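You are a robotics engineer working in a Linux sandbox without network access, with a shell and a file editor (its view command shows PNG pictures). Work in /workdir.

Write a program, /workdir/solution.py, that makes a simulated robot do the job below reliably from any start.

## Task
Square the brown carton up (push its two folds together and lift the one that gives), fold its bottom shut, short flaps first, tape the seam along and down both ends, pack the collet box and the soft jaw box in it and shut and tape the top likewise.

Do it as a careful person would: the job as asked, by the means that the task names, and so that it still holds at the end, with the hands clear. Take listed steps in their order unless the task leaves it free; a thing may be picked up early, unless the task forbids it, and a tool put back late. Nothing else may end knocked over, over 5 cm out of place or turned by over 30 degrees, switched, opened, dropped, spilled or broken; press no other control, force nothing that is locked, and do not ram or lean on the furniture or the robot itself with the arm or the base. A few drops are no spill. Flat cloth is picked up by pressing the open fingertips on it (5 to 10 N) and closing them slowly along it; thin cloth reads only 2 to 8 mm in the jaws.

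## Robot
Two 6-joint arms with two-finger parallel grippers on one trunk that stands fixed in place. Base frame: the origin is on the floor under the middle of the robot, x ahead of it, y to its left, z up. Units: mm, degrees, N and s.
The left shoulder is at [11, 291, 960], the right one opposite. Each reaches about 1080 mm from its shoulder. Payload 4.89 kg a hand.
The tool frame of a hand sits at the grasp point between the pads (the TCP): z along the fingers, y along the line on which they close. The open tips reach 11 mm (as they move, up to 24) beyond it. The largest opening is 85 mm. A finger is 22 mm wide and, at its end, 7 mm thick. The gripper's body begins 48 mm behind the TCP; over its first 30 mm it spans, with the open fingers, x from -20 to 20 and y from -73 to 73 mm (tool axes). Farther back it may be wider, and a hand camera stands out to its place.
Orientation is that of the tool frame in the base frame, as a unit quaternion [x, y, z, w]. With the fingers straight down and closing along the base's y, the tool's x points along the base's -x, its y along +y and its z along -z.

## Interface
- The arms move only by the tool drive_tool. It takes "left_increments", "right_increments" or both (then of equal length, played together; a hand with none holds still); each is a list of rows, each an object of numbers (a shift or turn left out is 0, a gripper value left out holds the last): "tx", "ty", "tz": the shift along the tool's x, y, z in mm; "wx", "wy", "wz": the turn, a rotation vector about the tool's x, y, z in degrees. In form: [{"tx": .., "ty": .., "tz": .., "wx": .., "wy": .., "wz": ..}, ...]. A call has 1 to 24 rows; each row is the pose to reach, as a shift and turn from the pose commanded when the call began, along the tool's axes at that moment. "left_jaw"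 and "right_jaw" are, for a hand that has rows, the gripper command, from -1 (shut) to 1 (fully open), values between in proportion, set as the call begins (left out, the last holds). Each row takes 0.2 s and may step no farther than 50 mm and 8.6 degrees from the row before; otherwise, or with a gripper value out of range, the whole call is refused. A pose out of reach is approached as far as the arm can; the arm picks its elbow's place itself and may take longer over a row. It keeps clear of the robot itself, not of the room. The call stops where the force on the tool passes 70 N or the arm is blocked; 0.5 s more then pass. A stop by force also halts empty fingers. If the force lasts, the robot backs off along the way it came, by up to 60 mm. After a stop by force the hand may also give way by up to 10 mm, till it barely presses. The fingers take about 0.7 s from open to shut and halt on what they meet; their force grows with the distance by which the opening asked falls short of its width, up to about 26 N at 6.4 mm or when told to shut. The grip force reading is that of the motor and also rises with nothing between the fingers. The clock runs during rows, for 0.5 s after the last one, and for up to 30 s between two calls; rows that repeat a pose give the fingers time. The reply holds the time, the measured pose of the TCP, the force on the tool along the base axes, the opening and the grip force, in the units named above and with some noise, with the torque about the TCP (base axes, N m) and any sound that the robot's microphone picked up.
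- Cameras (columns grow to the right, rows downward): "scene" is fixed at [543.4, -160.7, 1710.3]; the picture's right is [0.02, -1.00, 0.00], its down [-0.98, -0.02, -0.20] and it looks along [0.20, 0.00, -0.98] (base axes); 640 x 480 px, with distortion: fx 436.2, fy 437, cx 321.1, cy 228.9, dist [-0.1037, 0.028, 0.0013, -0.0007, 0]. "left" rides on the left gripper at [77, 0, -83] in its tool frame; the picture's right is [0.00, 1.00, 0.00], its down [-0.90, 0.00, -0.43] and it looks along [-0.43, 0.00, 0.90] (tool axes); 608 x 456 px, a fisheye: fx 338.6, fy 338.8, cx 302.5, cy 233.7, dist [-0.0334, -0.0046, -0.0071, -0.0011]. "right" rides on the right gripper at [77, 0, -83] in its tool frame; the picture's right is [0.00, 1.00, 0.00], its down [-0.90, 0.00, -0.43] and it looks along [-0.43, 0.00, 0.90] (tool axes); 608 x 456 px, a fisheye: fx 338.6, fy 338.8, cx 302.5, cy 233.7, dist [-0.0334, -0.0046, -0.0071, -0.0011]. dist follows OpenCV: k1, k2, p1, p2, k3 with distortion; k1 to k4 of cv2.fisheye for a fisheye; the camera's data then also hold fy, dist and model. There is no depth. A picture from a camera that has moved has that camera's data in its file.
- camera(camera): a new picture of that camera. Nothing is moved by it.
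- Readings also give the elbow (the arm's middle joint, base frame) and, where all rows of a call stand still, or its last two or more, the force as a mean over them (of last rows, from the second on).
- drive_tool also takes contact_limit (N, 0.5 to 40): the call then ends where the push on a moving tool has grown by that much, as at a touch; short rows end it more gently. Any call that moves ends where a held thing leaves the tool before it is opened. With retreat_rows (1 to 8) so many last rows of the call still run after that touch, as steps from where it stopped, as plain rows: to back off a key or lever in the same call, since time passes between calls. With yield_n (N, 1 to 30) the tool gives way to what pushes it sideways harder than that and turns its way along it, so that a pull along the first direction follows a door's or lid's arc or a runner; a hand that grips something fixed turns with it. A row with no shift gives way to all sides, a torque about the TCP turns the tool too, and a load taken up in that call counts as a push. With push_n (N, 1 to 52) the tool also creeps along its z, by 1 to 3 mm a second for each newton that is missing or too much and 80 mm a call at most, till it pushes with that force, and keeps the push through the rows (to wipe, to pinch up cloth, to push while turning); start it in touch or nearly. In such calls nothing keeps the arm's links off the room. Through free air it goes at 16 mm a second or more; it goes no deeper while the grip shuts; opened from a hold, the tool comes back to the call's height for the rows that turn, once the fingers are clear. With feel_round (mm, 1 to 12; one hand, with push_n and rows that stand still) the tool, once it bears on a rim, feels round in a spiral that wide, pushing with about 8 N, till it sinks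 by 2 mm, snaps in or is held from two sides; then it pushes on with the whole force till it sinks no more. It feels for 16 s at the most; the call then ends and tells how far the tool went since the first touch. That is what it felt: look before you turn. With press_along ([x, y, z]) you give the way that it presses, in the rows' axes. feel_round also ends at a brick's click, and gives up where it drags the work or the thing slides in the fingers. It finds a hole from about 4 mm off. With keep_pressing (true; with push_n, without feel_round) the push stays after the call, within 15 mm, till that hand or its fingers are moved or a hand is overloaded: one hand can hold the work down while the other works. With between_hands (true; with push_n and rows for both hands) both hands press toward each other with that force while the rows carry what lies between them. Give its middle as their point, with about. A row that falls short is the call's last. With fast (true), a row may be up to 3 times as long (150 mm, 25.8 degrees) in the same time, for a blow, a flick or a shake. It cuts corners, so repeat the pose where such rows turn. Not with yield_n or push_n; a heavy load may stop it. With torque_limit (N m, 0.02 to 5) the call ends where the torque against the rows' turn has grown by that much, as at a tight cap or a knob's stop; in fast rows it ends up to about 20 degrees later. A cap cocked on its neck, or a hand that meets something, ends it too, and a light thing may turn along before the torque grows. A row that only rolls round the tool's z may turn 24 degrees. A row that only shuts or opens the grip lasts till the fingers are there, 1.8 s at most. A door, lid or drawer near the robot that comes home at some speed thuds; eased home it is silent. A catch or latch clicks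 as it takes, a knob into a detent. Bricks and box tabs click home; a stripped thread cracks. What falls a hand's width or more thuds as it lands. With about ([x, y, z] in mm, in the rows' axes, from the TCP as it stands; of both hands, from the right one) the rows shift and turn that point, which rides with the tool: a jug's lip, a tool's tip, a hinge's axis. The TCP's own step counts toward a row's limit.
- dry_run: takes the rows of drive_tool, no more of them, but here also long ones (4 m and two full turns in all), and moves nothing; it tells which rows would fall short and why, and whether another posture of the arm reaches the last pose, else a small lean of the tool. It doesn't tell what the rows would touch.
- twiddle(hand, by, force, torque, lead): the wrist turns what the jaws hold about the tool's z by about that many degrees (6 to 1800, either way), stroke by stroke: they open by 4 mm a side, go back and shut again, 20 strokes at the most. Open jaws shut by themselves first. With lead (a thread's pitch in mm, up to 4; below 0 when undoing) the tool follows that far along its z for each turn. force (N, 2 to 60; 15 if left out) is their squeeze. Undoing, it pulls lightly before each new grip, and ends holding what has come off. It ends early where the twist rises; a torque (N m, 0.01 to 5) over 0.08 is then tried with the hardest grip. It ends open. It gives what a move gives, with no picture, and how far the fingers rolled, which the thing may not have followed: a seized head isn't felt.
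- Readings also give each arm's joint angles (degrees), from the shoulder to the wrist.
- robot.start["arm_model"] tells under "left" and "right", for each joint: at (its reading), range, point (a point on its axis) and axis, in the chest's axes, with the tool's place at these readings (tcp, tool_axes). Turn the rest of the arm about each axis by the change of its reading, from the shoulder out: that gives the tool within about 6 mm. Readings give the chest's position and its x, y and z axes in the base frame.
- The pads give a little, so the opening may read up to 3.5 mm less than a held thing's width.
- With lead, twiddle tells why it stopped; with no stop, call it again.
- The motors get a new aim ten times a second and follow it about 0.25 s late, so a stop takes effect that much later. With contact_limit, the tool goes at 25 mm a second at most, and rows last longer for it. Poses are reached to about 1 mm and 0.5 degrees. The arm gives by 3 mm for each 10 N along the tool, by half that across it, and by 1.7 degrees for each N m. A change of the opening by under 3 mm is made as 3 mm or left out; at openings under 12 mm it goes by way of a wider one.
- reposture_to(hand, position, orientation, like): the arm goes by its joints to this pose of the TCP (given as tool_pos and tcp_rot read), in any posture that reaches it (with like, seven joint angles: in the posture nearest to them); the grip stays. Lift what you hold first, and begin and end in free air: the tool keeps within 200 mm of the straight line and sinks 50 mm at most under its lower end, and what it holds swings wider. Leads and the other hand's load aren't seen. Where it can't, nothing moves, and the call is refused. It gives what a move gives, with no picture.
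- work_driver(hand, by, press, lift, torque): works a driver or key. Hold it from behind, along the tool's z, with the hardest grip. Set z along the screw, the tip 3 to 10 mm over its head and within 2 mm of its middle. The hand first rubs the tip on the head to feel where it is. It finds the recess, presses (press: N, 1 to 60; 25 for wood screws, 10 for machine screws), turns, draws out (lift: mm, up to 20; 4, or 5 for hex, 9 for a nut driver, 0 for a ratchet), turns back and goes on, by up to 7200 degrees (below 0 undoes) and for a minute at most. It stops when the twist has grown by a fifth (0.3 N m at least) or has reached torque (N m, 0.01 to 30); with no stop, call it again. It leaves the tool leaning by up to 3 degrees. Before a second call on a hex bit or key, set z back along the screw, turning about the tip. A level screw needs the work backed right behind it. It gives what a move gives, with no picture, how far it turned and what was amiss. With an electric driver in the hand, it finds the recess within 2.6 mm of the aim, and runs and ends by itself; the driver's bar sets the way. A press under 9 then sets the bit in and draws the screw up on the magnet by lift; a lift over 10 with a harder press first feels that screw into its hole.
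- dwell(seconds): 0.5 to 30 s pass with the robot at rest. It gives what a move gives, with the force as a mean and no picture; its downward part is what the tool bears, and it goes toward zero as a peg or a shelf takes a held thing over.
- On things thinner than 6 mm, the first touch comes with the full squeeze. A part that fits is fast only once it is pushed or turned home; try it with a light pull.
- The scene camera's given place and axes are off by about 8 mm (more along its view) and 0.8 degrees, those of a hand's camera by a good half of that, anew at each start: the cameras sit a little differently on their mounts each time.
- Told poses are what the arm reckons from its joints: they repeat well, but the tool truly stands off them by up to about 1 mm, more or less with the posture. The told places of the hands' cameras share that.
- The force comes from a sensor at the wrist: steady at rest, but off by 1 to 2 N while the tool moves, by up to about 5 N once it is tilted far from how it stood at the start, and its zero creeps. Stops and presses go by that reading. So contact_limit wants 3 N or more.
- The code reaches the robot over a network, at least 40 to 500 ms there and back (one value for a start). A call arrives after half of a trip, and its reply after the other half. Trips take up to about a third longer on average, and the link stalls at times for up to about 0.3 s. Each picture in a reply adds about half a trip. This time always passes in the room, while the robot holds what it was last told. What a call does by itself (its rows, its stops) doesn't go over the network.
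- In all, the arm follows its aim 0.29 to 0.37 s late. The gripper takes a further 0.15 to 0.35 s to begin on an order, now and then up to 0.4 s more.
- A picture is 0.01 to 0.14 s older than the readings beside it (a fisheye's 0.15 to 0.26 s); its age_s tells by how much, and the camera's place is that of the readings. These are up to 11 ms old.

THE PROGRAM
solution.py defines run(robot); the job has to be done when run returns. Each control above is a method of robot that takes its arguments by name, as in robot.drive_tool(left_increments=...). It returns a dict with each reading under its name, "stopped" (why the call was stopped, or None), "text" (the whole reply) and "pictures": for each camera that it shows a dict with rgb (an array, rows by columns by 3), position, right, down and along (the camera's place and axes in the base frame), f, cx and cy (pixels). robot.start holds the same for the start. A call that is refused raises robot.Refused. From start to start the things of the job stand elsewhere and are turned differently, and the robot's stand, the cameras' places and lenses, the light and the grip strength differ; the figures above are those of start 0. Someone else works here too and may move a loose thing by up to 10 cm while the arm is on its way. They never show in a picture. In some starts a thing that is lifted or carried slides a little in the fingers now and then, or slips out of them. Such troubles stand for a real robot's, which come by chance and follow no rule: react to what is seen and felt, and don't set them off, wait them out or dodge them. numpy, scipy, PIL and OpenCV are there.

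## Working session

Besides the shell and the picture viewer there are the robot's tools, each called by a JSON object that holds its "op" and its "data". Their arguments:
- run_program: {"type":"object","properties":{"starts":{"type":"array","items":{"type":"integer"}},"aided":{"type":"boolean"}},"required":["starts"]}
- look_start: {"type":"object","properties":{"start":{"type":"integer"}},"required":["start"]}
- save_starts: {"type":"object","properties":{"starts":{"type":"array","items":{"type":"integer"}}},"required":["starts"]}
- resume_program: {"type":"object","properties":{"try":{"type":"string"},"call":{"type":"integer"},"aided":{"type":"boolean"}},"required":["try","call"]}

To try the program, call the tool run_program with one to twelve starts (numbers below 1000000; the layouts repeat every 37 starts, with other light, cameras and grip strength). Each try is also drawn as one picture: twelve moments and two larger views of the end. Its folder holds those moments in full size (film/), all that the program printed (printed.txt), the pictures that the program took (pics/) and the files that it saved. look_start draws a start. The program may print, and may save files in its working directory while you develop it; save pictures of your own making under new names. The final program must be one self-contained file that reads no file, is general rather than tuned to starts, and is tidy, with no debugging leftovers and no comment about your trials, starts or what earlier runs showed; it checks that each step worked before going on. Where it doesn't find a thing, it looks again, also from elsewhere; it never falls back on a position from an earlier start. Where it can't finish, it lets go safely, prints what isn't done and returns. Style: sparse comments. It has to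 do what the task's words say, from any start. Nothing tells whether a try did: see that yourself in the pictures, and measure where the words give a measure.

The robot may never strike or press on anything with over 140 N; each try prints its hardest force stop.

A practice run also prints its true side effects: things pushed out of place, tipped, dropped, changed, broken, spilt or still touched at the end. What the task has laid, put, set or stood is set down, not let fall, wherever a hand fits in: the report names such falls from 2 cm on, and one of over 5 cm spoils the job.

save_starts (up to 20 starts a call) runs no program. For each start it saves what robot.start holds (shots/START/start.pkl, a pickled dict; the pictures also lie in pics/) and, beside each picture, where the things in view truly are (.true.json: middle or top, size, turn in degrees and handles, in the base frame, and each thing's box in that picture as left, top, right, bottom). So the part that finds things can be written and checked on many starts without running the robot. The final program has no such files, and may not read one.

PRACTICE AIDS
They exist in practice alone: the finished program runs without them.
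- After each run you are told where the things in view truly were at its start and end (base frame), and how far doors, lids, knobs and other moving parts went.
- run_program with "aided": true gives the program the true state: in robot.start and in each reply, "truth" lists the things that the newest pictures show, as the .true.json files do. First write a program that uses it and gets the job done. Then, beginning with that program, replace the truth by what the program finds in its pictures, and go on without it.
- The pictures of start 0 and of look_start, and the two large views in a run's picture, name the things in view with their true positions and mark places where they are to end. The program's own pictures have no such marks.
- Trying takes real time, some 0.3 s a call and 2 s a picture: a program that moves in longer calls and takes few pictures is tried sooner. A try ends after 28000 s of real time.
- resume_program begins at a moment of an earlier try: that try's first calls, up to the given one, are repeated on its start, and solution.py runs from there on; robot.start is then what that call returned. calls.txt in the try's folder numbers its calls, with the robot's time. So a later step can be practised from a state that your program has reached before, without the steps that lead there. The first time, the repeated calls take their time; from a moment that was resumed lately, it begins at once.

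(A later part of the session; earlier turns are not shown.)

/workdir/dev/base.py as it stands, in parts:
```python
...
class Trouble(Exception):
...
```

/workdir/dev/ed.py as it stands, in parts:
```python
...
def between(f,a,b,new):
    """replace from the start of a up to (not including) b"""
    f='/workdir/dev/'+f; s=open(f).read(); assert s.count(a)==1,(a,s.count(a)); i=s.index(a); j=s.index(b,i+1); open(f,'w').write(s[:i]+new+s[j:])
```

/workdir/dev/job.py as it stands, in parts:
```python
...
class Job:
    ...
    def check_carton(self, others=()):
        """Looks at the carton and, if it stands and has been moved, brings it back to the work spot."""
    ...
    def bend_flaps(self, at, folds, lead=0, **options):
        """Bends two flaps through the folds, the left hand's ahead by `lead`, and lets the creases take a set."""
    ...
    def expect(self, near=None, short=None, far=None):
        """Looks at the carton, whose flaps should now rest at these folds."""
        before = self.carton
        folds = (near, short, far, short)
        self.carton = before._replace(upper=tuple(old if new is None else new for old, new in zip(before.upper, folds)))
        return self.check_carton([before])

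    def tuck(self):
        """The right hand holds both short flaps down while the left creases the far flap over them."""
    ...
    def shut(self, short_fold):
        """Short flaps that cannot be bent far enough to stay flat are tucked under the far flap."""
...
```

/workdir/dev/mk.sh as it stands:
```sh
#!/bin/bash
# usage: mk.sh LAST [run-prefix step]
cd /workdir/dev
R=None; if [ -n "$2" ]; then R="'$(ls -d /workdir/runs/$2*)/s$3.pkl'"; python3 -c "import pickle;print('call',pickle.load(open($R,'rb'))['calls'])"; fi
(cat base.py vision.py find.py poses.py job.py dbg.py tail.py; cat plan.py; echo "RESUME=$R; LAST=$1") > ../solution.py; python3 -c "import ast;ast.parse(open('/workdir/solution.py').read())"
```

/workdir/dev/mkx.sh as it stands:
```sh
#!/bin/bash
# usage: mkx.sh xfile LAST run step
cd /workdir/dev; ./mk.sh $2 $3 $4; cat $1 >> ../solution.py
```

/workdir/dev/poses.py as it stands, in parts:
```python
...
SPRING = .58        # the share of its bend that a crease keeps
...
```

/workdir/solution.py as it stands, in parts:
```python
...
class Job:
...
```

```bash
cd /workdir; cp dev/job.py dev/job_063.py; python3 - <<'E'
exec(open('/workdir/dev/ed.py').read())
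between('job.py','    def shut(self, short_fold):','    # ------------------------------------------------------------ packing','''    def shut(self, short_fold, utmost):
        """Short flaps that cannot be bent far enough to stay flat are tucked under the far flap."""
        jammed = False
        for _ in range(4):
            near, right, far, left = self.carton.upper
            if min(near, far) > 42:
                return
            if min(right, left) < 55 or jammed and max(near, far) < 20:
                fold = utmost if jammed else short_fold
                self.bend_flaps(self.at_short_flaps, range(0, fold + 1, fold // 15))
                self.expect(short=SPRING * fold)
                if min(self.carton.upper[1::2]) < 55:
                    continue
            if SPRING * utmost < 85 and self.carton.upper[2] < 20:
                self.tuck()
            near, _, far, _ = self.carton.upper
            lead = far - near if far - near > 15 else 0
            first = int(min(near, far - lead) // 10 * 10)
            jammed = not self.bend_flaps(self.at_long_flaps, range(first, 91, 10), lead, contact_limit=16)
            if jammed:
                self.check_carton()
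            else:
                self.expect(52, 89, 52)
        if min(self.carton.upper) < 42:
            raise Trouble('the flaps do not fold')

    def fold_bottom(self):
        self.shut(150, 165)

    def fold_top(self):
        self.shut(120, 120)     # farther would meet the boxes

''')
E
cat dev/ed.py; diff dev/job_063.py dev/job.py; cat dev/tail.py; cat dev/dbg.py; cat dev/poses.py
```

```text
def sub(f,a,b):
    f='/workdir/dev/'+f; s=open(f).read(); assert s.count(a)==1,(f,s.count(a),a); open(f,'w').write(s.replace(a,b))
def between(f,a,b,new):
    """replace from the start of a up to (not including) b"""
    f='/workdir/dev/'+f; s=open(f).read(); assert s.count(a)==1,(a,s.count(a)); i=s.index(a); j=s.index(b,i+1); open(f,'w').write(s[:i]+new+s[j:])
608c608
<     def shut(self, short_fold):
---
>     def shut(self, short_fold, utmost):
610c610
<         tucking = SPRING * short_fold < 85
---
>         jammed = False
615,617c615,618
<             if min(right, left) < 55:
<                 self.bend_flaps(self.at_short_flaps, range(0, short_fold + 1, short_fold // 15))
<                 self.expect(short=SPRING * short_fold)
---
>             if min(right, left) < 55 or jammed and max(near, far) < 20:
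>                 fold = utmost if jammed else short_fold
>                 self.bend_flaps(self.at_short_flaps, range(0, fold + 1, fold // 15))
>                 self.expect(short=SPRING * fold)
620c621
<             if tucking and self.carton.upper[2] < 20:
---
>             if SPRING * utmost < 85 and self.carton.upper[2] < 20:
625,628c626,627
<             if self.bend_flaps(self.at_long_flaps, range(first, 91, 10), lead, contact_limit=16):
<                 self.expect(52, 89, 52)
<             else:
<                 tucking = True
---
>             jammed = not self.bend_flaps(self.at_long_flaps, range(first, 91, 10), lead, contact_limit=16)
>             if jammed:
629a629,630
>             else:
>                 self.expect(52, 89, 52)
634c635
<         self.shut(150)
---
>         self.shut(150, 165)
637c638
<         self.shut(120)      # farther would meet the boxes
---
>         self.shut(120, 120)     # farther would meet the boxes
class Counted:
    def __init__(s,r,n): s.r=r; s.n=n; s.start=r.start; s.Refused=r.Refused
    def __getattr__(s,k):
        f=getattr(s.r,k)
        def g(**kw):
            s.n+=1; return f(**kw)
        return g
def run(robot):
    import pickle,traceback
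    robot=Counted(robot,0); job=Job(robot); first=0
    if RESUME:
        st=pickle.load(open(RESUME,'rb')); first=st.pop('step'); robot.n=st.pop('calls'); job.arms.aim=st.pop('aim'); job.__dict__.update(st)
        job.carton=job.carton and Carton(*job.carton)
    def mark(i):
        st={k:v for k,v in job.__dict__.items() if k!='arms'}; st.update(step=i,calls=robot.n,aim=job.arms.aim,carton=job.carton and tuple(job.carton))
        pickle.dump(st,open(f's{i}.pkl','wb')); log('==',i,(PLAN+['end'])[i],'call',robot.n)
    for i,step in list(enumerate(PLAN))[first:LAST]:
        mark(i)
        try:
            f=job.attempt(getattr(job,step))
            if f: print('GAVE UP in',step,f); break
        except Exception as e:
            log(traceback.format_exc()); print('GAVE UP in',step,repr(e)); break
    else: mark(i+1); print('all done')

# ---- dev only
np.set_printoptions(precision=1,suppress=True,linewidth=200)
NCALL=[0]; _print=print
def log(*a):
    with open('log.txt','a') as f: _print(*a,file=f)
def DEBUG(arms,reply):
    if reply['stopped'] and 'as much as was asked' not in reply['stopped']: log('  STOP t',reply['clock'],reply['stopped'][:70])
    for k in reply:
        if (' hand' in k and not k.startswith('stopped')) or ('heard' in k and reply[k].replace('rip','').strip(', ')): log('  MSG t',reply['clock'],k[:60],str(reply[k])[:170])
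def truth(b): return {t['name'].replace('brown carton ','').replace('brown ',''):t for t in b.read.get('truth',[])}
def angles(b):
    T=truth(b); c=T.get('carton',{})
    if not T: return ''
    return ' '.join(f"{''.join(w[0] for w in k.split())}={t['now']:.0f}" for k,t in sorted(T.items()) if 'now' in t and abs(t['now'])>1.5 and abs(t['now']-90)>1.5 and k not in ('back wall','right wall'))+f" c={c.get('centre')} y={c.get('yaw')} t={c.get('tilt')}".replace('.0','')
def keep(b,tag,pic):
    import pickle
    pickle.dump({'pic':pic,'truth':b.read.get('truth'),'poses':{h:b.pose(h) for h in HANDS},'w':{h:b.width(h) for h in HANDS}},open(f'k{NCALL[0]:03d}_{tag}.pkl','wb')); NCALL[0]+=1
def LOG(job,tag,*a):
    extra=''
    if tag in('carton',) and truth(job.arms):
        T=truth(job.arms); w=[T.get(k,{}).get('centre') for k in ('left wall','right wall')]
        extra=f"| true {(np.array(w[0])+w[1])[:2]/2 if None not in w else ''} {angles(job.arms)}"
    log(tag,f"t{job.arms.read['clock']:.0f} n{job.arms.robot.n}" if job else '',*[np.round(x,2) if isinstance(x,float) else x for x in a],extra)
    if tag=='TROUBLE': _print(tag,job.arms.read['clock'],*a)
def SAY(job,tag):
    b=job.arms; M=level(job.carton.yaw).T
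    log(' ',tag,f"t{b.read['clock']:.0f}",'L',M@b.force('left'),'R',M@b.force('right'),angles(b))


# ---------------------------------------------------------------- poses of the hands

WORK_YAW, TURN_YAW = -45., -72.         # how the carton lies for folding and taping, and for turning
BEST_SPOT = np.array([690., -40.])      # where both arms have most room
SET_TIME = 7.       # seconds for a bent crease to take its set
CARRY_SWING = -15.
HOLDS = ((0, LONG, 50), (0, LONG, 62), (-90, WIDE, 62))    # turn, half span, slope of the fingers
SPRING = .58        # the share of its bend that a crease keeps


def upright(point, yaw):
    return np.asarray(point, float), leaning(heading(yaw), 0)


HOME = {'left': upright([430, 480, 1050], 180), 'right': upright([430, -520, 1050], 180)}


def above(hand, spot, yaw, height):
    """A reachable pose from which the hand's camera, standing toward `yaw`, looks at the spot."""
    spot = np.array([spot[0], spot[1], 0.])
    for back in range(0, 500, 20):
        pose = upright(toward(spot, SHOULDER * [1, SIDES[hand], 0], back) + heading(yaw) * 45 + UP * (TABLE + height), yaw)
        if slack(hand, pose) > 8:
            return pose


def pinch(centre, yaw, swung, gap, hold):
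    """Fingertips on two opposite walls. The open right hand is swung about the line between them; the shut left one is a pivot."""
    poses, (skew, half, steep) = {}, hold
    for h, angle, tip in (('left', CARRY_SWING, TIP), ('right', swung, 19)):
        out, e = SIDES[h] * heading(yaw + skew), UP * cosd(angle) + heading(yaw + skew + 90) * sind(angle)
        poses[h] = placed(centre + out * (half + gap), axes(-out * cosd(steep) - e * sind(steep), out), [-11, 0, tip])
    return poses


def on_flap(hinge, out, fold, R, radius=52., gap=0., face=1):
    """Shut fingertips on the outer (face 1) or inner (-1) face of a flap folded inward by `fold`."""
    along, normal = UP * cosd(fold) - out * sind(fold), (out * cosd(fold) + UP * sind(fold)) * face
    corner = 11 * abs(R[:, 0] @ normal) + 7 * abs(R[:, 1] @ normal)
    away = np.maximum(normal, [-1, -1, 0])
    return placed(hinge + along * radius + normal * (BOARD / 2 + corner) + away * gap, R, [0, 0, TIP])


def paths(steps):
    return {h: [step[h] for step in steps] for h in steps[0]}


def handle_grip(along, lean, depth=1.):
    """The hand's pose in the gun's frame."""
    return np.array([along, 18., depth]), turn([0, 1, 0], lean)


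def trailing_grip(angle):
    """The hand's pose, in the frame of the gun as it will lie, while the gun stands on its nose at this angle to the vertical."""
    return shifted(handle_grip(-115., 50., -3.), [300 * (1 - sind(angle)), 0, -275 * cosd(angle)])


HANDLE, GRIP_ALONG, GRIP_LEAN, READY_ANGLE = 22., -43., 25., 128.
TAPING_GRIP, END_GRIP = handle_grip(GRIP_ALONG, GRIP_LEAN), handle_grip(-128., 50., -3.)
WRONG_SIDE_GRIP = handle_grip(-115., 145., 0.)


def gun_near(pose, goal, distance, angle):
    return np.linalg.norm(pose[:2] - goal[:2]) < distance and abs(wrap(pose[2] - goal[2])) < angle


def gun_upright(roller, way, angle):
    """The gun with its roller at a point, travelling along `way`, the handle raised from it by `angle`."""
    ahead, axle = -(way * cosd(angle) + UP * sind(angle)), np.cross(way, UP)
    return placed(roller, np.column_stack([ahead, np.cross(axle, ahead), axle]), ROLLER)
```

```bash
cd /workdir; cat > dev/x12.py <<'E'

Job.fold_bottom=lambda self: self.shut(120, 165)
E
cd dev; ./mkx.sh x12.py 6; cat plan.py; tail -3 ../solution.py
```

```text
PLAN=['survey','make_room','square','stand_up','fold_bottom','tape','turn_over','pack','fold_top','tape','finish']
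RESUME=None; LAST=6

Job.fold_bottom=lambda self: self.shut(120, 165)
```

{"op": "run_program", "data": {"starts": [222,223,224,225], "aided": true}}

```text
start 222: the program ran to its end; ended at 547 s after 236 calls; force stops 0; side effects: none; picture: runs/064_start222/film.png
truly, at the start (base frame, mm): brown carton middle [745.0, -153.0, 742.0], turned -17.0 degrees; collet box middle [561.0, -58.0, 758.0], turned -160.0 degrees; brown carton inside top [732.0, -195.0, 813.0], turned -17.0 degrees; soft jaw box middle [651.0, 144.0, 760.0], turned 19.0 degrees; brown carton left bottom flap middle [692.0, -223.0, 748.0], turned to 0.0 degrees (shut 90.0, open 0.0); brown carton left top flap middle [740.0, -65.0, 748.0], turned to 0.0 degrees (shut 90.0, open 0.0); brown carton front bottom flap middle [719.0, -235.0, 742.0], turned to 0.0 degrees (shut 90.0, open 0.0); brown carton front top flap middle [770.0, -70.0, 742.0], turned to 0.0 degrees (shut 90.0, open 0.0); brown carton back bottom flap middle [853.0, -276.0, 751.0], turned to 0.0 degrees (shut 90.0, open 0.0); brown carton left wall middle [716.0, -144.0, 748.0], turned to 2.0 degrees (shut 90.0, open 0.0); brown carton back wall middle [878.0, -193.0, 751.0], turned to 178.0 degrees (shut 90.0, open 0.0); leaflet middle [995.0, 104.0, 873.0], turned -38.0 degrees; red tape gun middle [991.0, -352.0, 769.0], turned 50.0 degrees; brown carton back top flap middle [904.0, -111.0, 751.0], turned to 0.0 degrees (shut 90.0, open 0.0)
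truly, at the end (base frame, mm): brown carton middle [638.0, -129.0, 861.0], turned -37.0 degrees; collet box middle [609.0, 324.0, 758.0], turned 45.0 degrees; brown carton inside top [681.0, -71.0, 906.0], turned -37.0 degrees; soft jaw box middle [629.0, 197.0, 760.0], turned 45.0 degrees; brown carton left bottom flap middle [629.0, -34.0, 903.0], turned to 98.2 degrees (shut 90.0, open 0.0); brown carton right bottom flap middle [737.0, -112.0, 902.0], turned to 100.1 degrees (shut 90.0, open 0.0); brown carton left wall middle [602.0, -12.0, 861.0], turned to 87.5 degrees (shut 90.0, open 0.0); brown carton right wall middle [765.0, -134.0, 861.0], turned to 87.5 degrees (shut 90.0, open 0.0); brown carton front bottom flap middle [659.0, -100.0, 912.0], turned to 90.5 degrees (shut 90.0, open 0.0); brown carton back bottom flap middle [707.0, -46.0, 912.0], turned to 90.6 degrees (shut 90.0, open 0.0); brown carton left top flap middle [602.0, -12.0, 779.0], turned to 0.0 degrees (shut 90.0, open 0.0); brown carton back wall middle [729.0, -17.0, 861.0], turned to 92.5 degrees (shut 90.0, open 0.0); brown carton right top flap middle [764.0, -135.0, 779.0], turned to -0.0 degrees (shut 90.0, open 0.0); brown carton front top flap middle [638.0, -128.0, 775.0], turned to 0.2 degrees (shut 90.0, open 0.0); brown carton back top flap middle [729.0, -18.0, 775.0], turned to 0.8 degrees (shut 90.0, open 0.0); red tape gun middle [993.0, -350.0, 769.0], turned 50.0 degrees
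truly, parts that move: brown carton left bottom flap turns from 90 (shut) to 0 (open) degrees: 0 at the start, 0 to 163.4 on the way, 98.2 at the end; brown carton left top flap turns from 90 (shut) to 0 (open) degrees: 0 at the start, 0 to 0 on the way, 0 at the end; brown carton front bottom flap turns from 90 (shut) to 0 (open) degrees: 0 at the start, 0 to 90.6 on the way, 90.5 at the end; brown carton front top flap turns from 90 (shut) to 0 (open) degrees: 0 at the start, -0.1 to 0.7 on the way, 0.2 at the end; brown carton back bottom flap turns from 90 (shut) to 0 (open) degrees: 0 at the start, 0 to 90.6 on the way, 90.6 at the end; brown carton left wall turns from 90 (shut) to 0 (open) degrees: 2 at the start, 2 to 135 on the way, 87.5 at the end; brown carton back wall turns from 90 (shut) to 0 (open) degrees: 178 at the start, 45 to 178 on the way, 92.5 at the end; brown carton back top flap turns from 90 (shut) to 0 (open) degrees: 0 at the start, -0.2 to 1 on the way, 0.8 at the end
all done

start 223: the program ran to its end; ended at 583 s after 239 calls; force stops 0; side effects: none; picture: runs/064_start223/film.png
truly, at the start (base frame, mm): brown carton middle [756.0, -222.0, 742.0], turned -28.0 degrees; collet box middle [498.0, 45.0, 758.0], turned 177.0 degrees; brown carton inside top [734.0, -261.0, 813.0], turned -28.0 degrees; soft jaw box middle [653.0, -27.0, 760.0], turned -6.0 degrees; brown carton left bottom flap middle [690.0, -280.0, 748.0], turned to 0.0 degrees (shut 90.0, open 0.0); brown carton front bottom flap middle [715.0, -298.0, 742.0], turned to 0.0 degrees (shut 90.0, open 0.0); brown carton left wall middle [729.0, -208.0, 748.0], turned to 2.0 degrees (shut 90.0, open 0.0); leaflet middle [929.0,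 84.0, 873.0], turned -47.0 degrees; brown carton left top flap middle [768.0, -135.0, 748.0], turned to 0.0 degrees (shut 90.0, open 0.0); brown carton back bottom flap middle [838.0, -364.0, 751.0], turned to 0.0 degrees (shut 90.0, open 0.0); brown carton front top flap middle [796.0, -146.0, 742.0], turned to 0.0 degrees (shut 90.0, open 0.0)
truly, at the end (base frame, mm): brown carton middle [596.0, -145.0, 861.0], turned -35.0 degrees; collet box middle [569.0, 172.0, 758.0], turned -135.0 degrees; brown carton inside top [637.0, -86.0, 906.0], turned -35.0 degrees; soft jaw box middle [655.0, 278.0, 760.0], turned 44.0 degrees; brown carton right bottom flap middle [695.0, -125.0, 903.0], turned to 98.8 degrees (shut 90.0, open 0.0); brown carton left bottom flap middle [584.0, -51.0, 902.0], turned to 99.7 degrees (shut 90.0, open 0.0); brown carton right wall middle [723.0, -146.0, 861.0], turned to 87.6 degrees (shut 90.0, open 0.0); brown carton left wall middle [556.0, -29.0, 861.0], turned to 87.6 degrees (shut 90.0, open 0.0); brown carton back bottom flap middle [663.0, -60.0, 912.0], turned to 90.5 degrees (shut 90.0, open 0.0); brown carton front bottom flap middle [617.0, -116.0, 912.0], turned to 90.5 degrees (shut 90.0, open 0.0); brown carton right top flap middle [723.0, -146.0, 779.0], turned to 0.0 degrees (shut 90.0, open 0.0); brown carton left top flap middle [556.0, -29.0, 779.0], turned to 0.0 degrees (shut 90.0, open 0.0); brown carton back wall middle [683.0, -30.0, 861.0], turned to 92.4 degrees (shut 90.0, open 0.0); brown carton front top flap middle [596.0, -144.0, 775.0], turned to 0.8 degrees (shut 90.0, open 0.0); brown carton back top flap middle [683.0, -31.0, 775.0], turned to 0.2 degrees (shut 90.0, open 0.0); leaflet middle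 [929.0, 84.0, 873.0], turned -47.0 degrees
truly, parts that move: brown carton left bottom flap turns from 90 (shut) to 0 (open) degrees: 0 at the start, 0 to 165.6 on the way, 99.7 at the end; brown carton front bottom flap turns from 90 (shut) to 0 (open) degrees: 0 at the start, 0 to 90.6 on the way, 90.5 at the end; brown carton left wall turns from 90 (shut) to 0 (open) degrees: 2 at the start, 2 to 135 on the way, 87.6 at the end; brown carton left top flap turns from 90 (shut) to 0 (open) degrees: 0 at the start, 0 to 0 on the way, 0 at the end; brown carton back bottom flap turns from 90 (shut) to 0 (open) degrees: 0 at the start, 0 to 90.6 on the way, 90.5 at the end; brown carton front top flap turns from 90 (shut) to 0 (open) degrees: 0 at the start, 0 to 1 on the way, 0.8 at the end; brown carton back top flap turns from 90 (shut) to 0 (open) degrees: 0 at the start, -0.1 to 0.7 on the way, 0.2 at the end; brown carton back wall turns from 90 (shut) to 0 (open) degrees: 178 at the start, 45 to 178 on the way, 92.4 at the end
all done

start 224: the program ran to its end; ended at 503 s after 201 calls; force stops 0; side effects: none; picture: runs/064_start224/film.png
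truly, at the start (base frame, mm): brown carton middle [716.0, 44.0, 742.0], turned -37.0 degrees; collet box middle [540.0, 147.0, 758.0], turned 147.0 degrees; brown carton inside top [689.0, 9.0, 813.0], turned -37.0 degrees; soft jaw box middle [704.0, 347.0, 760.0], turned 162.0 degrees; brown carton left bottom flap middle [642.0, -3.0, 748.0], turned to 0.0 degrees (shut 90.0, open 0.0); brown carton front bottom flap middle [664.0, -24.0, 742.0], turned to 0.0 degrees (shut 90.0, open 0.0); brown carton left top flap middle [743.0, 128.0, 748.0], turned to 0.0 degrees (shut 90.0, open 0.0); brown carton back bottom flap middle [775.0, -110.0, 751.0], turned to 0.0 degrees (shut 90.0, open 0.0); brown carton left wall middle [692.0, 62.0, 748.0], turned to 2.0 degrees (shut 90.0, open 0.0); brown carton front top flap middle [769.0, 113.0, 742.0], turned to 0.0 degrees (shut 90.0, open 0.0); brown carton back wall middle [827.0, -41.0, 751.0], turned to 178.0 degrees (shut 90.0, open 0.0); leaflet middle [1038.0, 241.0, 873.0], turned -47.0 degrees
truly, at the end (base frame, mm): brown carton middle [593.0, -48.0, 861.0], turned -37.0 degrees; collet box middle [585.0, 284.0, 758.0], turned -136.0 degrees; brown carton inside top [636.0, 9.0, 906.0], turned -37.0 degrees; soft jaw box middle [704.0, 347.0, 760.0], turned 162.0 degrees; brown carton right bottom flap middle [692.0, -32.0, 903.0], turned to 99.0 degrees (shut 90.0, open 0.0); brown carton left bottom flap middle [584.0, 46.0, 903.0], turned to 98.6 degrees (shut 90.0, open 0.0); brown carton left wall middle [557.0, 69.0, 861.0], turned to 87.5 degrees (shut 90.0, open 0.0); brown carton right wall middle [720.0, -54.0, 861.0], turned to 87.5 degrees (shut 90.0, open 0.0); brown carton front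 bottom flap middle [614.0, -20.0, 912.0], turned to 90.5 degrees (shut 90.0, open 0.0); brown carton back bottom flap middle [662.0, 34.0, 912.0], turned to 90.6 degrees (shut 90.0, open 0.0); brown carton left top flap middle [557.0, 69.0, 779.0], turned to 0.0 degrees (shut 90.0, open 0.0); brown carton right top flap middle [720.0, -54.0, 779.0], turned to -0.0 degrees (shut 90.0, open 0.0); brown carton back wall middle [684.0, 63.0, 861.0], turned to 92.5 degrees (shut 90.0, open 0.0); brown carton front top flap middle [593.0, -48.0, 775.0], turned to 0.8 degrees (shut 90.0, open 0.0); brown carton back top flap middle [684.0, 63.0, 775.0], turned to 0.4 degrees (shut 90.0, open 0.0); red tape gun middle [984.0, -181.0, 769.0], turned 74.0 degrees
truly, parts that move: brown carton left bottom flap turns from 90 (shut) to 0 (open) degrees: 0 at the start, 0 to 163.9 on the way, 98.6 at the end; brown carton front bottom flap turns from 90 (shut) to 0 (open) degrees: 0 at the start, 0 to 90.6 on the way, 90.5 at the end; brown carton left top flap turns from 90 (shut) to 0 (open) degrees: 0 at the start, 0 to 0 on the way, 0 at the end; brown carton back bottom flap turns from 90 (shut) to 0 (open) degrees: 0 at the start, 0 to 90.6 on the way, 90.6 at the end; brown carton left wall turns from 90 (shut) to 0 (open) degrees: 2 at the start, 2 to 135 on the way, 87.5 at the end; brown carton front top flap turns from 90 (shut) to 0 (open) degrees: 0 at the start, 0 to 2.1 on the way, 0.8 at the end; brown carton back wall turns from 90 (shut) to 0 (open) degrees: 178 at the start, 45 to 178 on the way, 92.5 at the end; brown carton back top flap turns from 90 (shut) to 0 (open) degrees: 0 at the start, -0.6 to 0.9 on the way, 0.4 at the end
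all done

start 225: the program ran to its end; ended at 632 s after 276 calls; force stops 0; side effects: none; picture: runs/064_start225/film.png
truly, at the start (base frame, mm): brown carton middle [755.0, -187.0, 742.0], turned -61.0 degrees; collet box middle [561.0, -94.0, 758.0], turned 84.0 degrees; brown carton inside top [716.0, -208.0, 813.0], turned -61.0 degrees; soft jaw box middle [649.0, -5.0, 760.0], turned -134.0 degrees; brown carton back bottom flap middle [746.0, -351.0, 751.0], turned to 0.0 degrees (shut 90.0, open 0.0); brown carton back wall middle [822.0, -309.0, 751.0], turned to 178.0 degrees (shut 90.0, open 0.0); brown carton front bottom flap middle [679.0, -228.0, 742.0], turned to 0.0 degrees (shut 90.0, open 0.0); brown carton left bottom flap middle [668.0, -200.0, 748.0], turned to 0.0 degrees (shut 90.0, open 0.0); brown carton left wall middle [740.0, -160.0, 748.0], turned to 2.0 degrees (shut 90.0, open 0.0); brown carton left top flap middle [812.0, -121.0, 748.0], turned to 0.0 degrees (shut 90.0, open 0.0); brown carton back top flap middle [898.0, -268.0, 751.0], turned to 0.0 degrees (shut 90.0, open 0.0); brown carton front top flap middle [830.0, -145.0, 742.0], turned to 0.0 degrees (shut 90.0, open 0.0)
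truly, at the end (base frame, mm): brown carton middle [655.0, -89.0, 861.0], turned -36.0 degrees; collet box middle [423.0, 14.0, 758.0], turned -137.0 degrees; brown carton inside top [697.0, -31.0, 906.0], turned -36.0 degrees; soft jaw box middle [651.0, 232.0, 760.0], turned 45.0 degrees; brown carton right bottom flap middle [755.0, -71.0, 902.0], turned to 99.5 degrees (shut 90.0, open 0.0); brown carton left bottom flap middle [645.0, 6.0, 902.0], turned to 99.9 degrees (shut 90.0, open 0.0); brown carton left wall middle [618.0, 28.0, 861.0], turned to 87.2 degrees (shut 90.0, open 0.0); brown carton right wall middle [782.0, -93.0, 861.0], turned to 87.2 degrees (shut 90.0, open 0.0); brown carton front bottom flap middle [676.0, -60.0, 912.0], turned to 90.5 degrees (shut 90.0, open 0.0); brown carton back bottom flap middle [724.0, -5.0, 912.0], turned to 90.5 degrees (shut 90.0, open 0.0); brown carton left top flap middle [618.0, 28.0, 779.0], turned to 0.0 degrees (shut 90.0, open 0.0); brown carton right top flap middle [781.0, -93.0, 779.0], turned to 1.1 degrees (shut 90.0, open 0.0); brown carton back wall middle [745.0, 23.0, 861.0], turned to 92.8 degrees (shut 90.0, open 0.0); brown carton front top flap middle [655.0, -88.0, 775.0], turned to 0.2 degrees (shut 90.0, open 0.0); brown carton back top flap middle [745.0, 23.0, 775.0], turned to 0.6 degrees (shut 90.0, open 0.0); leaflet middle [1116.0, 16.0, 873.0], turned -49.0 degrees
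truly, parts that move: brown carton back bottom flap turns from 90 (shut) to 0 (open) degrees: 0 at the start, 0 to 90.6 on the way, 90.5 at the end; brown carton back wall turns from 90 (shut) to 0 (open) degrees: 178 at the start, 45 to 178 on the way, 92.8 at the end; brown carton front bottom flap turns from 90 (shut) to 0 (open) degrees: 0 at the start, 0 to 90.6 on the way, 90.5 at the end; brown carton left bottom flap turns from 90 (shut) to 0 (open) degrees: 0 at the start, 0 to 166.2 on the way, 99.9 at the end; brown carton left wall turns from 90 (shut) to 0 (open) degrees: 2 at the start, 2 to 135 on the way, 87.2 at the end; brown carton left top flap turns from 90 (shut) to 0 (open) degrees: 0 at the start, 0 to 0 on the way, 0 at the end; brown carton back top flap turns from 90 (shut) to 0 (open) degrees: 0 at the start, 0 to 1.7 on the way, 0.6 at the end; brown carton front top flap turns from 90 (shut) to 0 (open) degrees: 0 at the start, -0.7 to 0.3 on the way, 0.2 at the end
TROUBLE 448.7 the tape gun met something
all done
```

```bash
cd /workdir; grep -n "" runs/064_start225/log.txt | sed -n '/== 4/,$p' | cut -c1-230 | head -70
```

```text
33:== 4 fold_bottom call 120
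34:  bent True t290 L [-0.1  1.1  4. ] R [-0.4 -0.3  3.3] lbf=118 rbf=119 c=[640, -90, 861] y=-45 t=90
35:carton t302 n131 1 [689.7 -39.1 -44.8  89.5  -0.2  69.1  -1.   70.6] 146 0.05 | true [690.5 -39.5] lbf=70 rbf=70 c=[640, -90, 861] y=-45 t=90
36:  bent False t313 L [-1.   3.8 -1. ] R [ 1.5 -3.9 -1.3] bbf=8 fbf=8 lbf=71 rbf=71 c=[641, -90, 864] y=-45 t=90
37:carton t318 n140 1 [690.  -39.2 -43.9  87.7   0.9  68.7   0.8  70.7] 141 0.05 | true [690.5 -39.5] lbf=70 lw=88 rbf=70 c=[639, -90, 861] y=-44 t=90
38:  bent True t333 L [2.9 1.4 1.5] R [-2.7  0.2  2.3] lbf=166 lw=88 rbf=166 c=[639, -90, 861] y=-44 t=90
39:carton t347 n151 1 [689.3 -39.2 -44.5  87.5   1.1  98.3   0.2  97.9] 146 0.05 | true [690. -39.] lbf=100 lw=88 rbf=100 c=[638, -89, 861] y=-44 t=90
40:  bent True t360 L [-1.   2.1  4.4] R [-0.6 -3.4  5.6] bbf=88 btf=2 fbf=88 lbf=100 lw=88 rbf=100 c=[647, -87, 861] y=-40 t=90
41:carton t373 n161 1 [694.7 -32.9 -39.9  88.2  51.9  88.8  51.2  89.2] 210 0.06 | true [695.5 -33. ] bbf=51 btf=2 fbf=51 lbf=100 lw=88 rbf=100 c=[647, -87, 861] y=-40 t=90
42:== 5 tape call 161
43:gun t380 n164 (array([1044.6, -439.6,   48.5]), 'side') [1046.0, -440.0, 769.0] 49.0 
44:grip t403 n172 [-44.5  24.3   0.9   1.2] 27 0.0 {'yaw': 135.0, 'tilt': 90} 
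45:carton t406 n175 1 [696.  -33.7 -39.9  87.1  50.6  89.5  51.3  89.2] 124 0.13 | true [695.5 -33. ] bbf=51 btf=2 fbf=51 lbf=100 lw=88 rbf=100 c=[647, -87, 861] y=-40 t=90
46:grip t414 n180 [-44.8  24.4   1.1   1.1] 26 0.0 {'yaw': 135.0, 'tilt': 90} 
47:  [135 -46 135] [156.8  -7.  -40.1] w22.9                                t418 L [-0.9  0.5  5.9] R [-2.2  0.1 -4.2] bbf=84 fbf=84 lbf=100 lw=87 rbf=100 rtf=6 c=[647, -87, 861] y=-40 t=90
48:  STOP t 421.5 stopped in row 4 (left hand): the held thing left the tool; the comman
49:  laid [ 0.  0. -3.] t432 L [ 0.6  0.4 -1. ] R [-2.8 -2.2  3.9] bbf=53 fbf=53 lbf=100 lw=87 rbf=100 c=[647, -87, 861] y=-40 t=90
50:carton t449 n194 1 [694.1 -32.8 -39.9  85.3  52.7  89.4  52.4  89.7] 197 0.06 | true [695.5 -34. ] bbf=53 fbf=53 lbf=100 lw=87 rbf=100 c=[647, -87, 861] y=-40 t=90
51:TROUBLE t449 n194 the tape gun met something 
52:carton t470 n205 1 [694.1 -32.7 -39.9  85.3  52.7  89.2  52.6  90. ] 195 0.06 | true [695.5 -34. ] bbf=53 fbf=53 lbf=100 lw=87 rbf=100 c=[647, -87, 861] y=-40 t=90
53:gun t478 n208 (array([1111.7, -342.4,   53.8]), 'side') [1113.0, -342.0, 769.0] 54.0 
54:gun t508 n219 (array([1034.2, -438. ,   44.3]), 'side') [1036.0, -438.0, 769.0] 44.0 
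55:grip t531 n227 [-44.3  24.4   1.    1.5] 32 0.0 {'yaw': 136.0, 'tilt': 90} 
56:carton t534 n230 1 [695.6 -33.9 -40.   87.   52.7  89.7  52.1  90. ] 147 0.06 | true [695.5 -34. ] bbf=53 fbf=53 lbf=100 lw=87 rbf=100 c=[647, -87, 861] y=-40 t=90
57:grip t541 n235 [-44.3  24.4   1.1   1.6] 28 0.0 {'yaw': 135.0, 'tilt': 90} 
58:  [135 -46 135] [134.8  -0.2 -45.6] w22.0                                t546 L [ 1.4 -0.4  8.5] R [-2.3 -0.1 -6.6] bbf=88 fbf=88 lbf=100 lw=87 rbf=100 c=[646, -87, 862] y=-40 t=90
59:grip t546 n237 [-44.   24.3   1.1   1.5] 26 0.0 {'yaw': 140.0, 'tilt': 90} 
60:  [102 -46 135] [113.5  -0.1 -45.8] w22.0                            rip t550 L [-2.6  0.   5.2] R [-1.1 -0.8  0. ] bbf=84 fbf=84 lbf=100 lw=87 rbf=100 c=[646, -86, 861] y=-39 t=90
61:  [110. -46. 135.] [112.4   0.3 -47.7] w22.0                           rip  t552 L [-4.1 -1.5 12.6] R [ 3.5 -0.   1. ] lbf=100 lw=87 rbf=100 c=[646, -85, 861] y=-39 t=90
62:  [108.8 -46.  135. ] [112.4  -0.1 -49.2] w22.0                          rip   t552 L [-3.9 -1.3 12.5] R [5.9 0.3 1. ] lbf=100 lw=87 rbf=100 c=[646, -85, 861] y=-39 t=90
63:  [108.8 -12.  135. ] [112.3  -0.4 -15.3] w22.0                      rip   rip t554 L [-3.3  0.2 12.1] R [ 4.9 -0.6 -0.7] lbf=100 lw=87 rbf=100 c=[646, -85, 861] y=-39 t=90
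64:  [45  7 66] [46.4 -0.2 11. ] w22.0            rip   rip  rip, rip t564 L [-1.9 -0.3 11.8] R [ 0.2 -0.6  8.2] lbf=100 lw=87 rbf=100 c=[646, -85, 861] y=-39 t=90
65:  STOP t 565.2 stopped in row 3 (left hand): the held thing left the tool; the comman
66:grip t571 n247 [-43.9  24.1   1.    0.5] 30 0.0 {'yaw': -39.0, 'tilt': 90} 
67:  [45  7 66] [46.4 -0.5 11.2] w22.0         rip   rip  rip, rip    t573 L [-1.   2.9  9.3] R [-0.7 -0.7  9.7] lbf=100 lw=87 rbf=100 c=[646, -85, 861] y=-39 t=90
68:  [-98.5   7.   45. ] [-94.9  -0.4  10.9] w22.0  rip    rip, rip, rip, rip rip t580 L [-0.6  2.9  9.4] R [-0.1 -1.   8.8] lbf=100 lw=87 rbf=100 c=[646, -85, 861] y=-39 t=90
69:  [-126.5   -7.    24. ] [-126.5    0.6   -6.9] w22.0 rip    rip, rip, rip, rip rip  t583 L [-1.1  3.4  9.8] R [-1.9 -0.9  1.1] lbf=100 lw=87 rbf=100 c=[647, -85, 861] y=-39 t=90
70:grip t583 n252 [-44.4  24.3   1.   -0.1] 32 0.0 {'yaw': -39.0, 'tilt': 90} 
71:  [-102   -7   24] [-114.9    0.7   -9.3] w22.0    rip, rip, rip, rip rip  rip t586 L [ 1.7  3.5 -1. ] R [ 0.8  0.6 -0.7] lbf=100 lw=87 rbf=100 c=[654, -89, 861] y=-36 t=90
72:  [-111.4   -7.    24. ] [-112.4    0.9   -7.1] w22.0   rip, rip, rip, rip rip  rip  t588 L [ 4.2  2.5 11.3] R [-1.6  1.   0.3] lbf=100 lw=87 rbf=100 c=[654, -88, 861] y=-36 t=90
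73:  [-110.2   -7.    24. ] [-112.3    0.5   -6.9] w22.0  rip, rip, rip, rip rip  rip   t588 L [ 4.6  2.8 11.3] R [-3.4  0.2  0.5] lbf=100 lw=87 rbf=100 c=[654, -88, 861] y=-36 t=90
74:  [-108.9   -7.    24. ] [-112.     0.5   -8.6] w22.0 rip, rip, rip, rip rip  rip    t589 L [ 4.9  2.8 11.3] R [-5.9  0.7  0.9] lbf=100 lw=87 rbf=100 c=[654, -89, 861] y=-36 t=90
75:  [-121.9  -22.    24. ] [-121.2    0.2  -20.8] w22.0 ip, rip, rip, rip rip  rip     t591 L [ 4.2  2.8 11.6] R [0.5 0.6 0.1] lbf=100 lw=87 rbf=100 c=[654, -88, 862] y=-36 t=90
76:  [-102  -22   24] [-112.7    0.8  -20.7] w22.0 rip, rip, rip rip  rip     rip t593 L [ 2.   3.  -0.4] R [-0.4 -0.2 -0.1] lbf=100 lw=87 rbf=100 c=[655, -89, 861] y=-36 t=90
77:  [-109.2  -22.    24. ] [-112.3   -0.   -22.9] w22.0 ip, rip, rip rip  rip     rip  t594 L [ 2.6  3.  10.9] R [-5.9  1.2  1.3] lbf=100 lw=87 rbf=100 c=[655, -89, 861] y=-36 t=90
78:  [-109.2  -49.    31. ] [-112.5   -0.9  -49.7] w22.0 rip, rip rip  rip     rip  rip t596 L [ 2.8  3.2 11.1] R [-7.  -0.4  2.1] lbf=100 lw=87 rbf=100 c=[655, -89, 861] y=-36 t=90
79:  MSG t 598.7 heard snap
80:  [-113.2  -45.    56. ] [-115.9   -1.   -45.4] w22.0  snap t599 L [ 2.2  2.8 11.1] R [-3.4  1.3 -1. ] lbf=100 lw=87 rbf=100 c=[655, -89, 861] y=-36 t=90
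81:  laid [ 0.  0. -3.] t615 L [ 1.2  3.1 -2.7] R [1.4 1.8 3.2] lbf=100 lw=87 rbf=100 c=[655, -89, 861] y=-36 t=90
82:carton t632 n276 1 [698.9 -31.6 -36.4  88.8  86.5  90.   86.1  90. ] 131 0.06 | true [700.  -32.5] lbf=100 lw=87 rbf=100 c=[655, -89, 861] y=-36 t=90
83:taped  [25.1 28.7 31.1 30.8 30.3 28.7 28.5 29.1] 
84:taped  [37.3 37.4 36.7 36.  35.6 24.9 24.7 25.3] 
85:== 6 turn_over call 276
```

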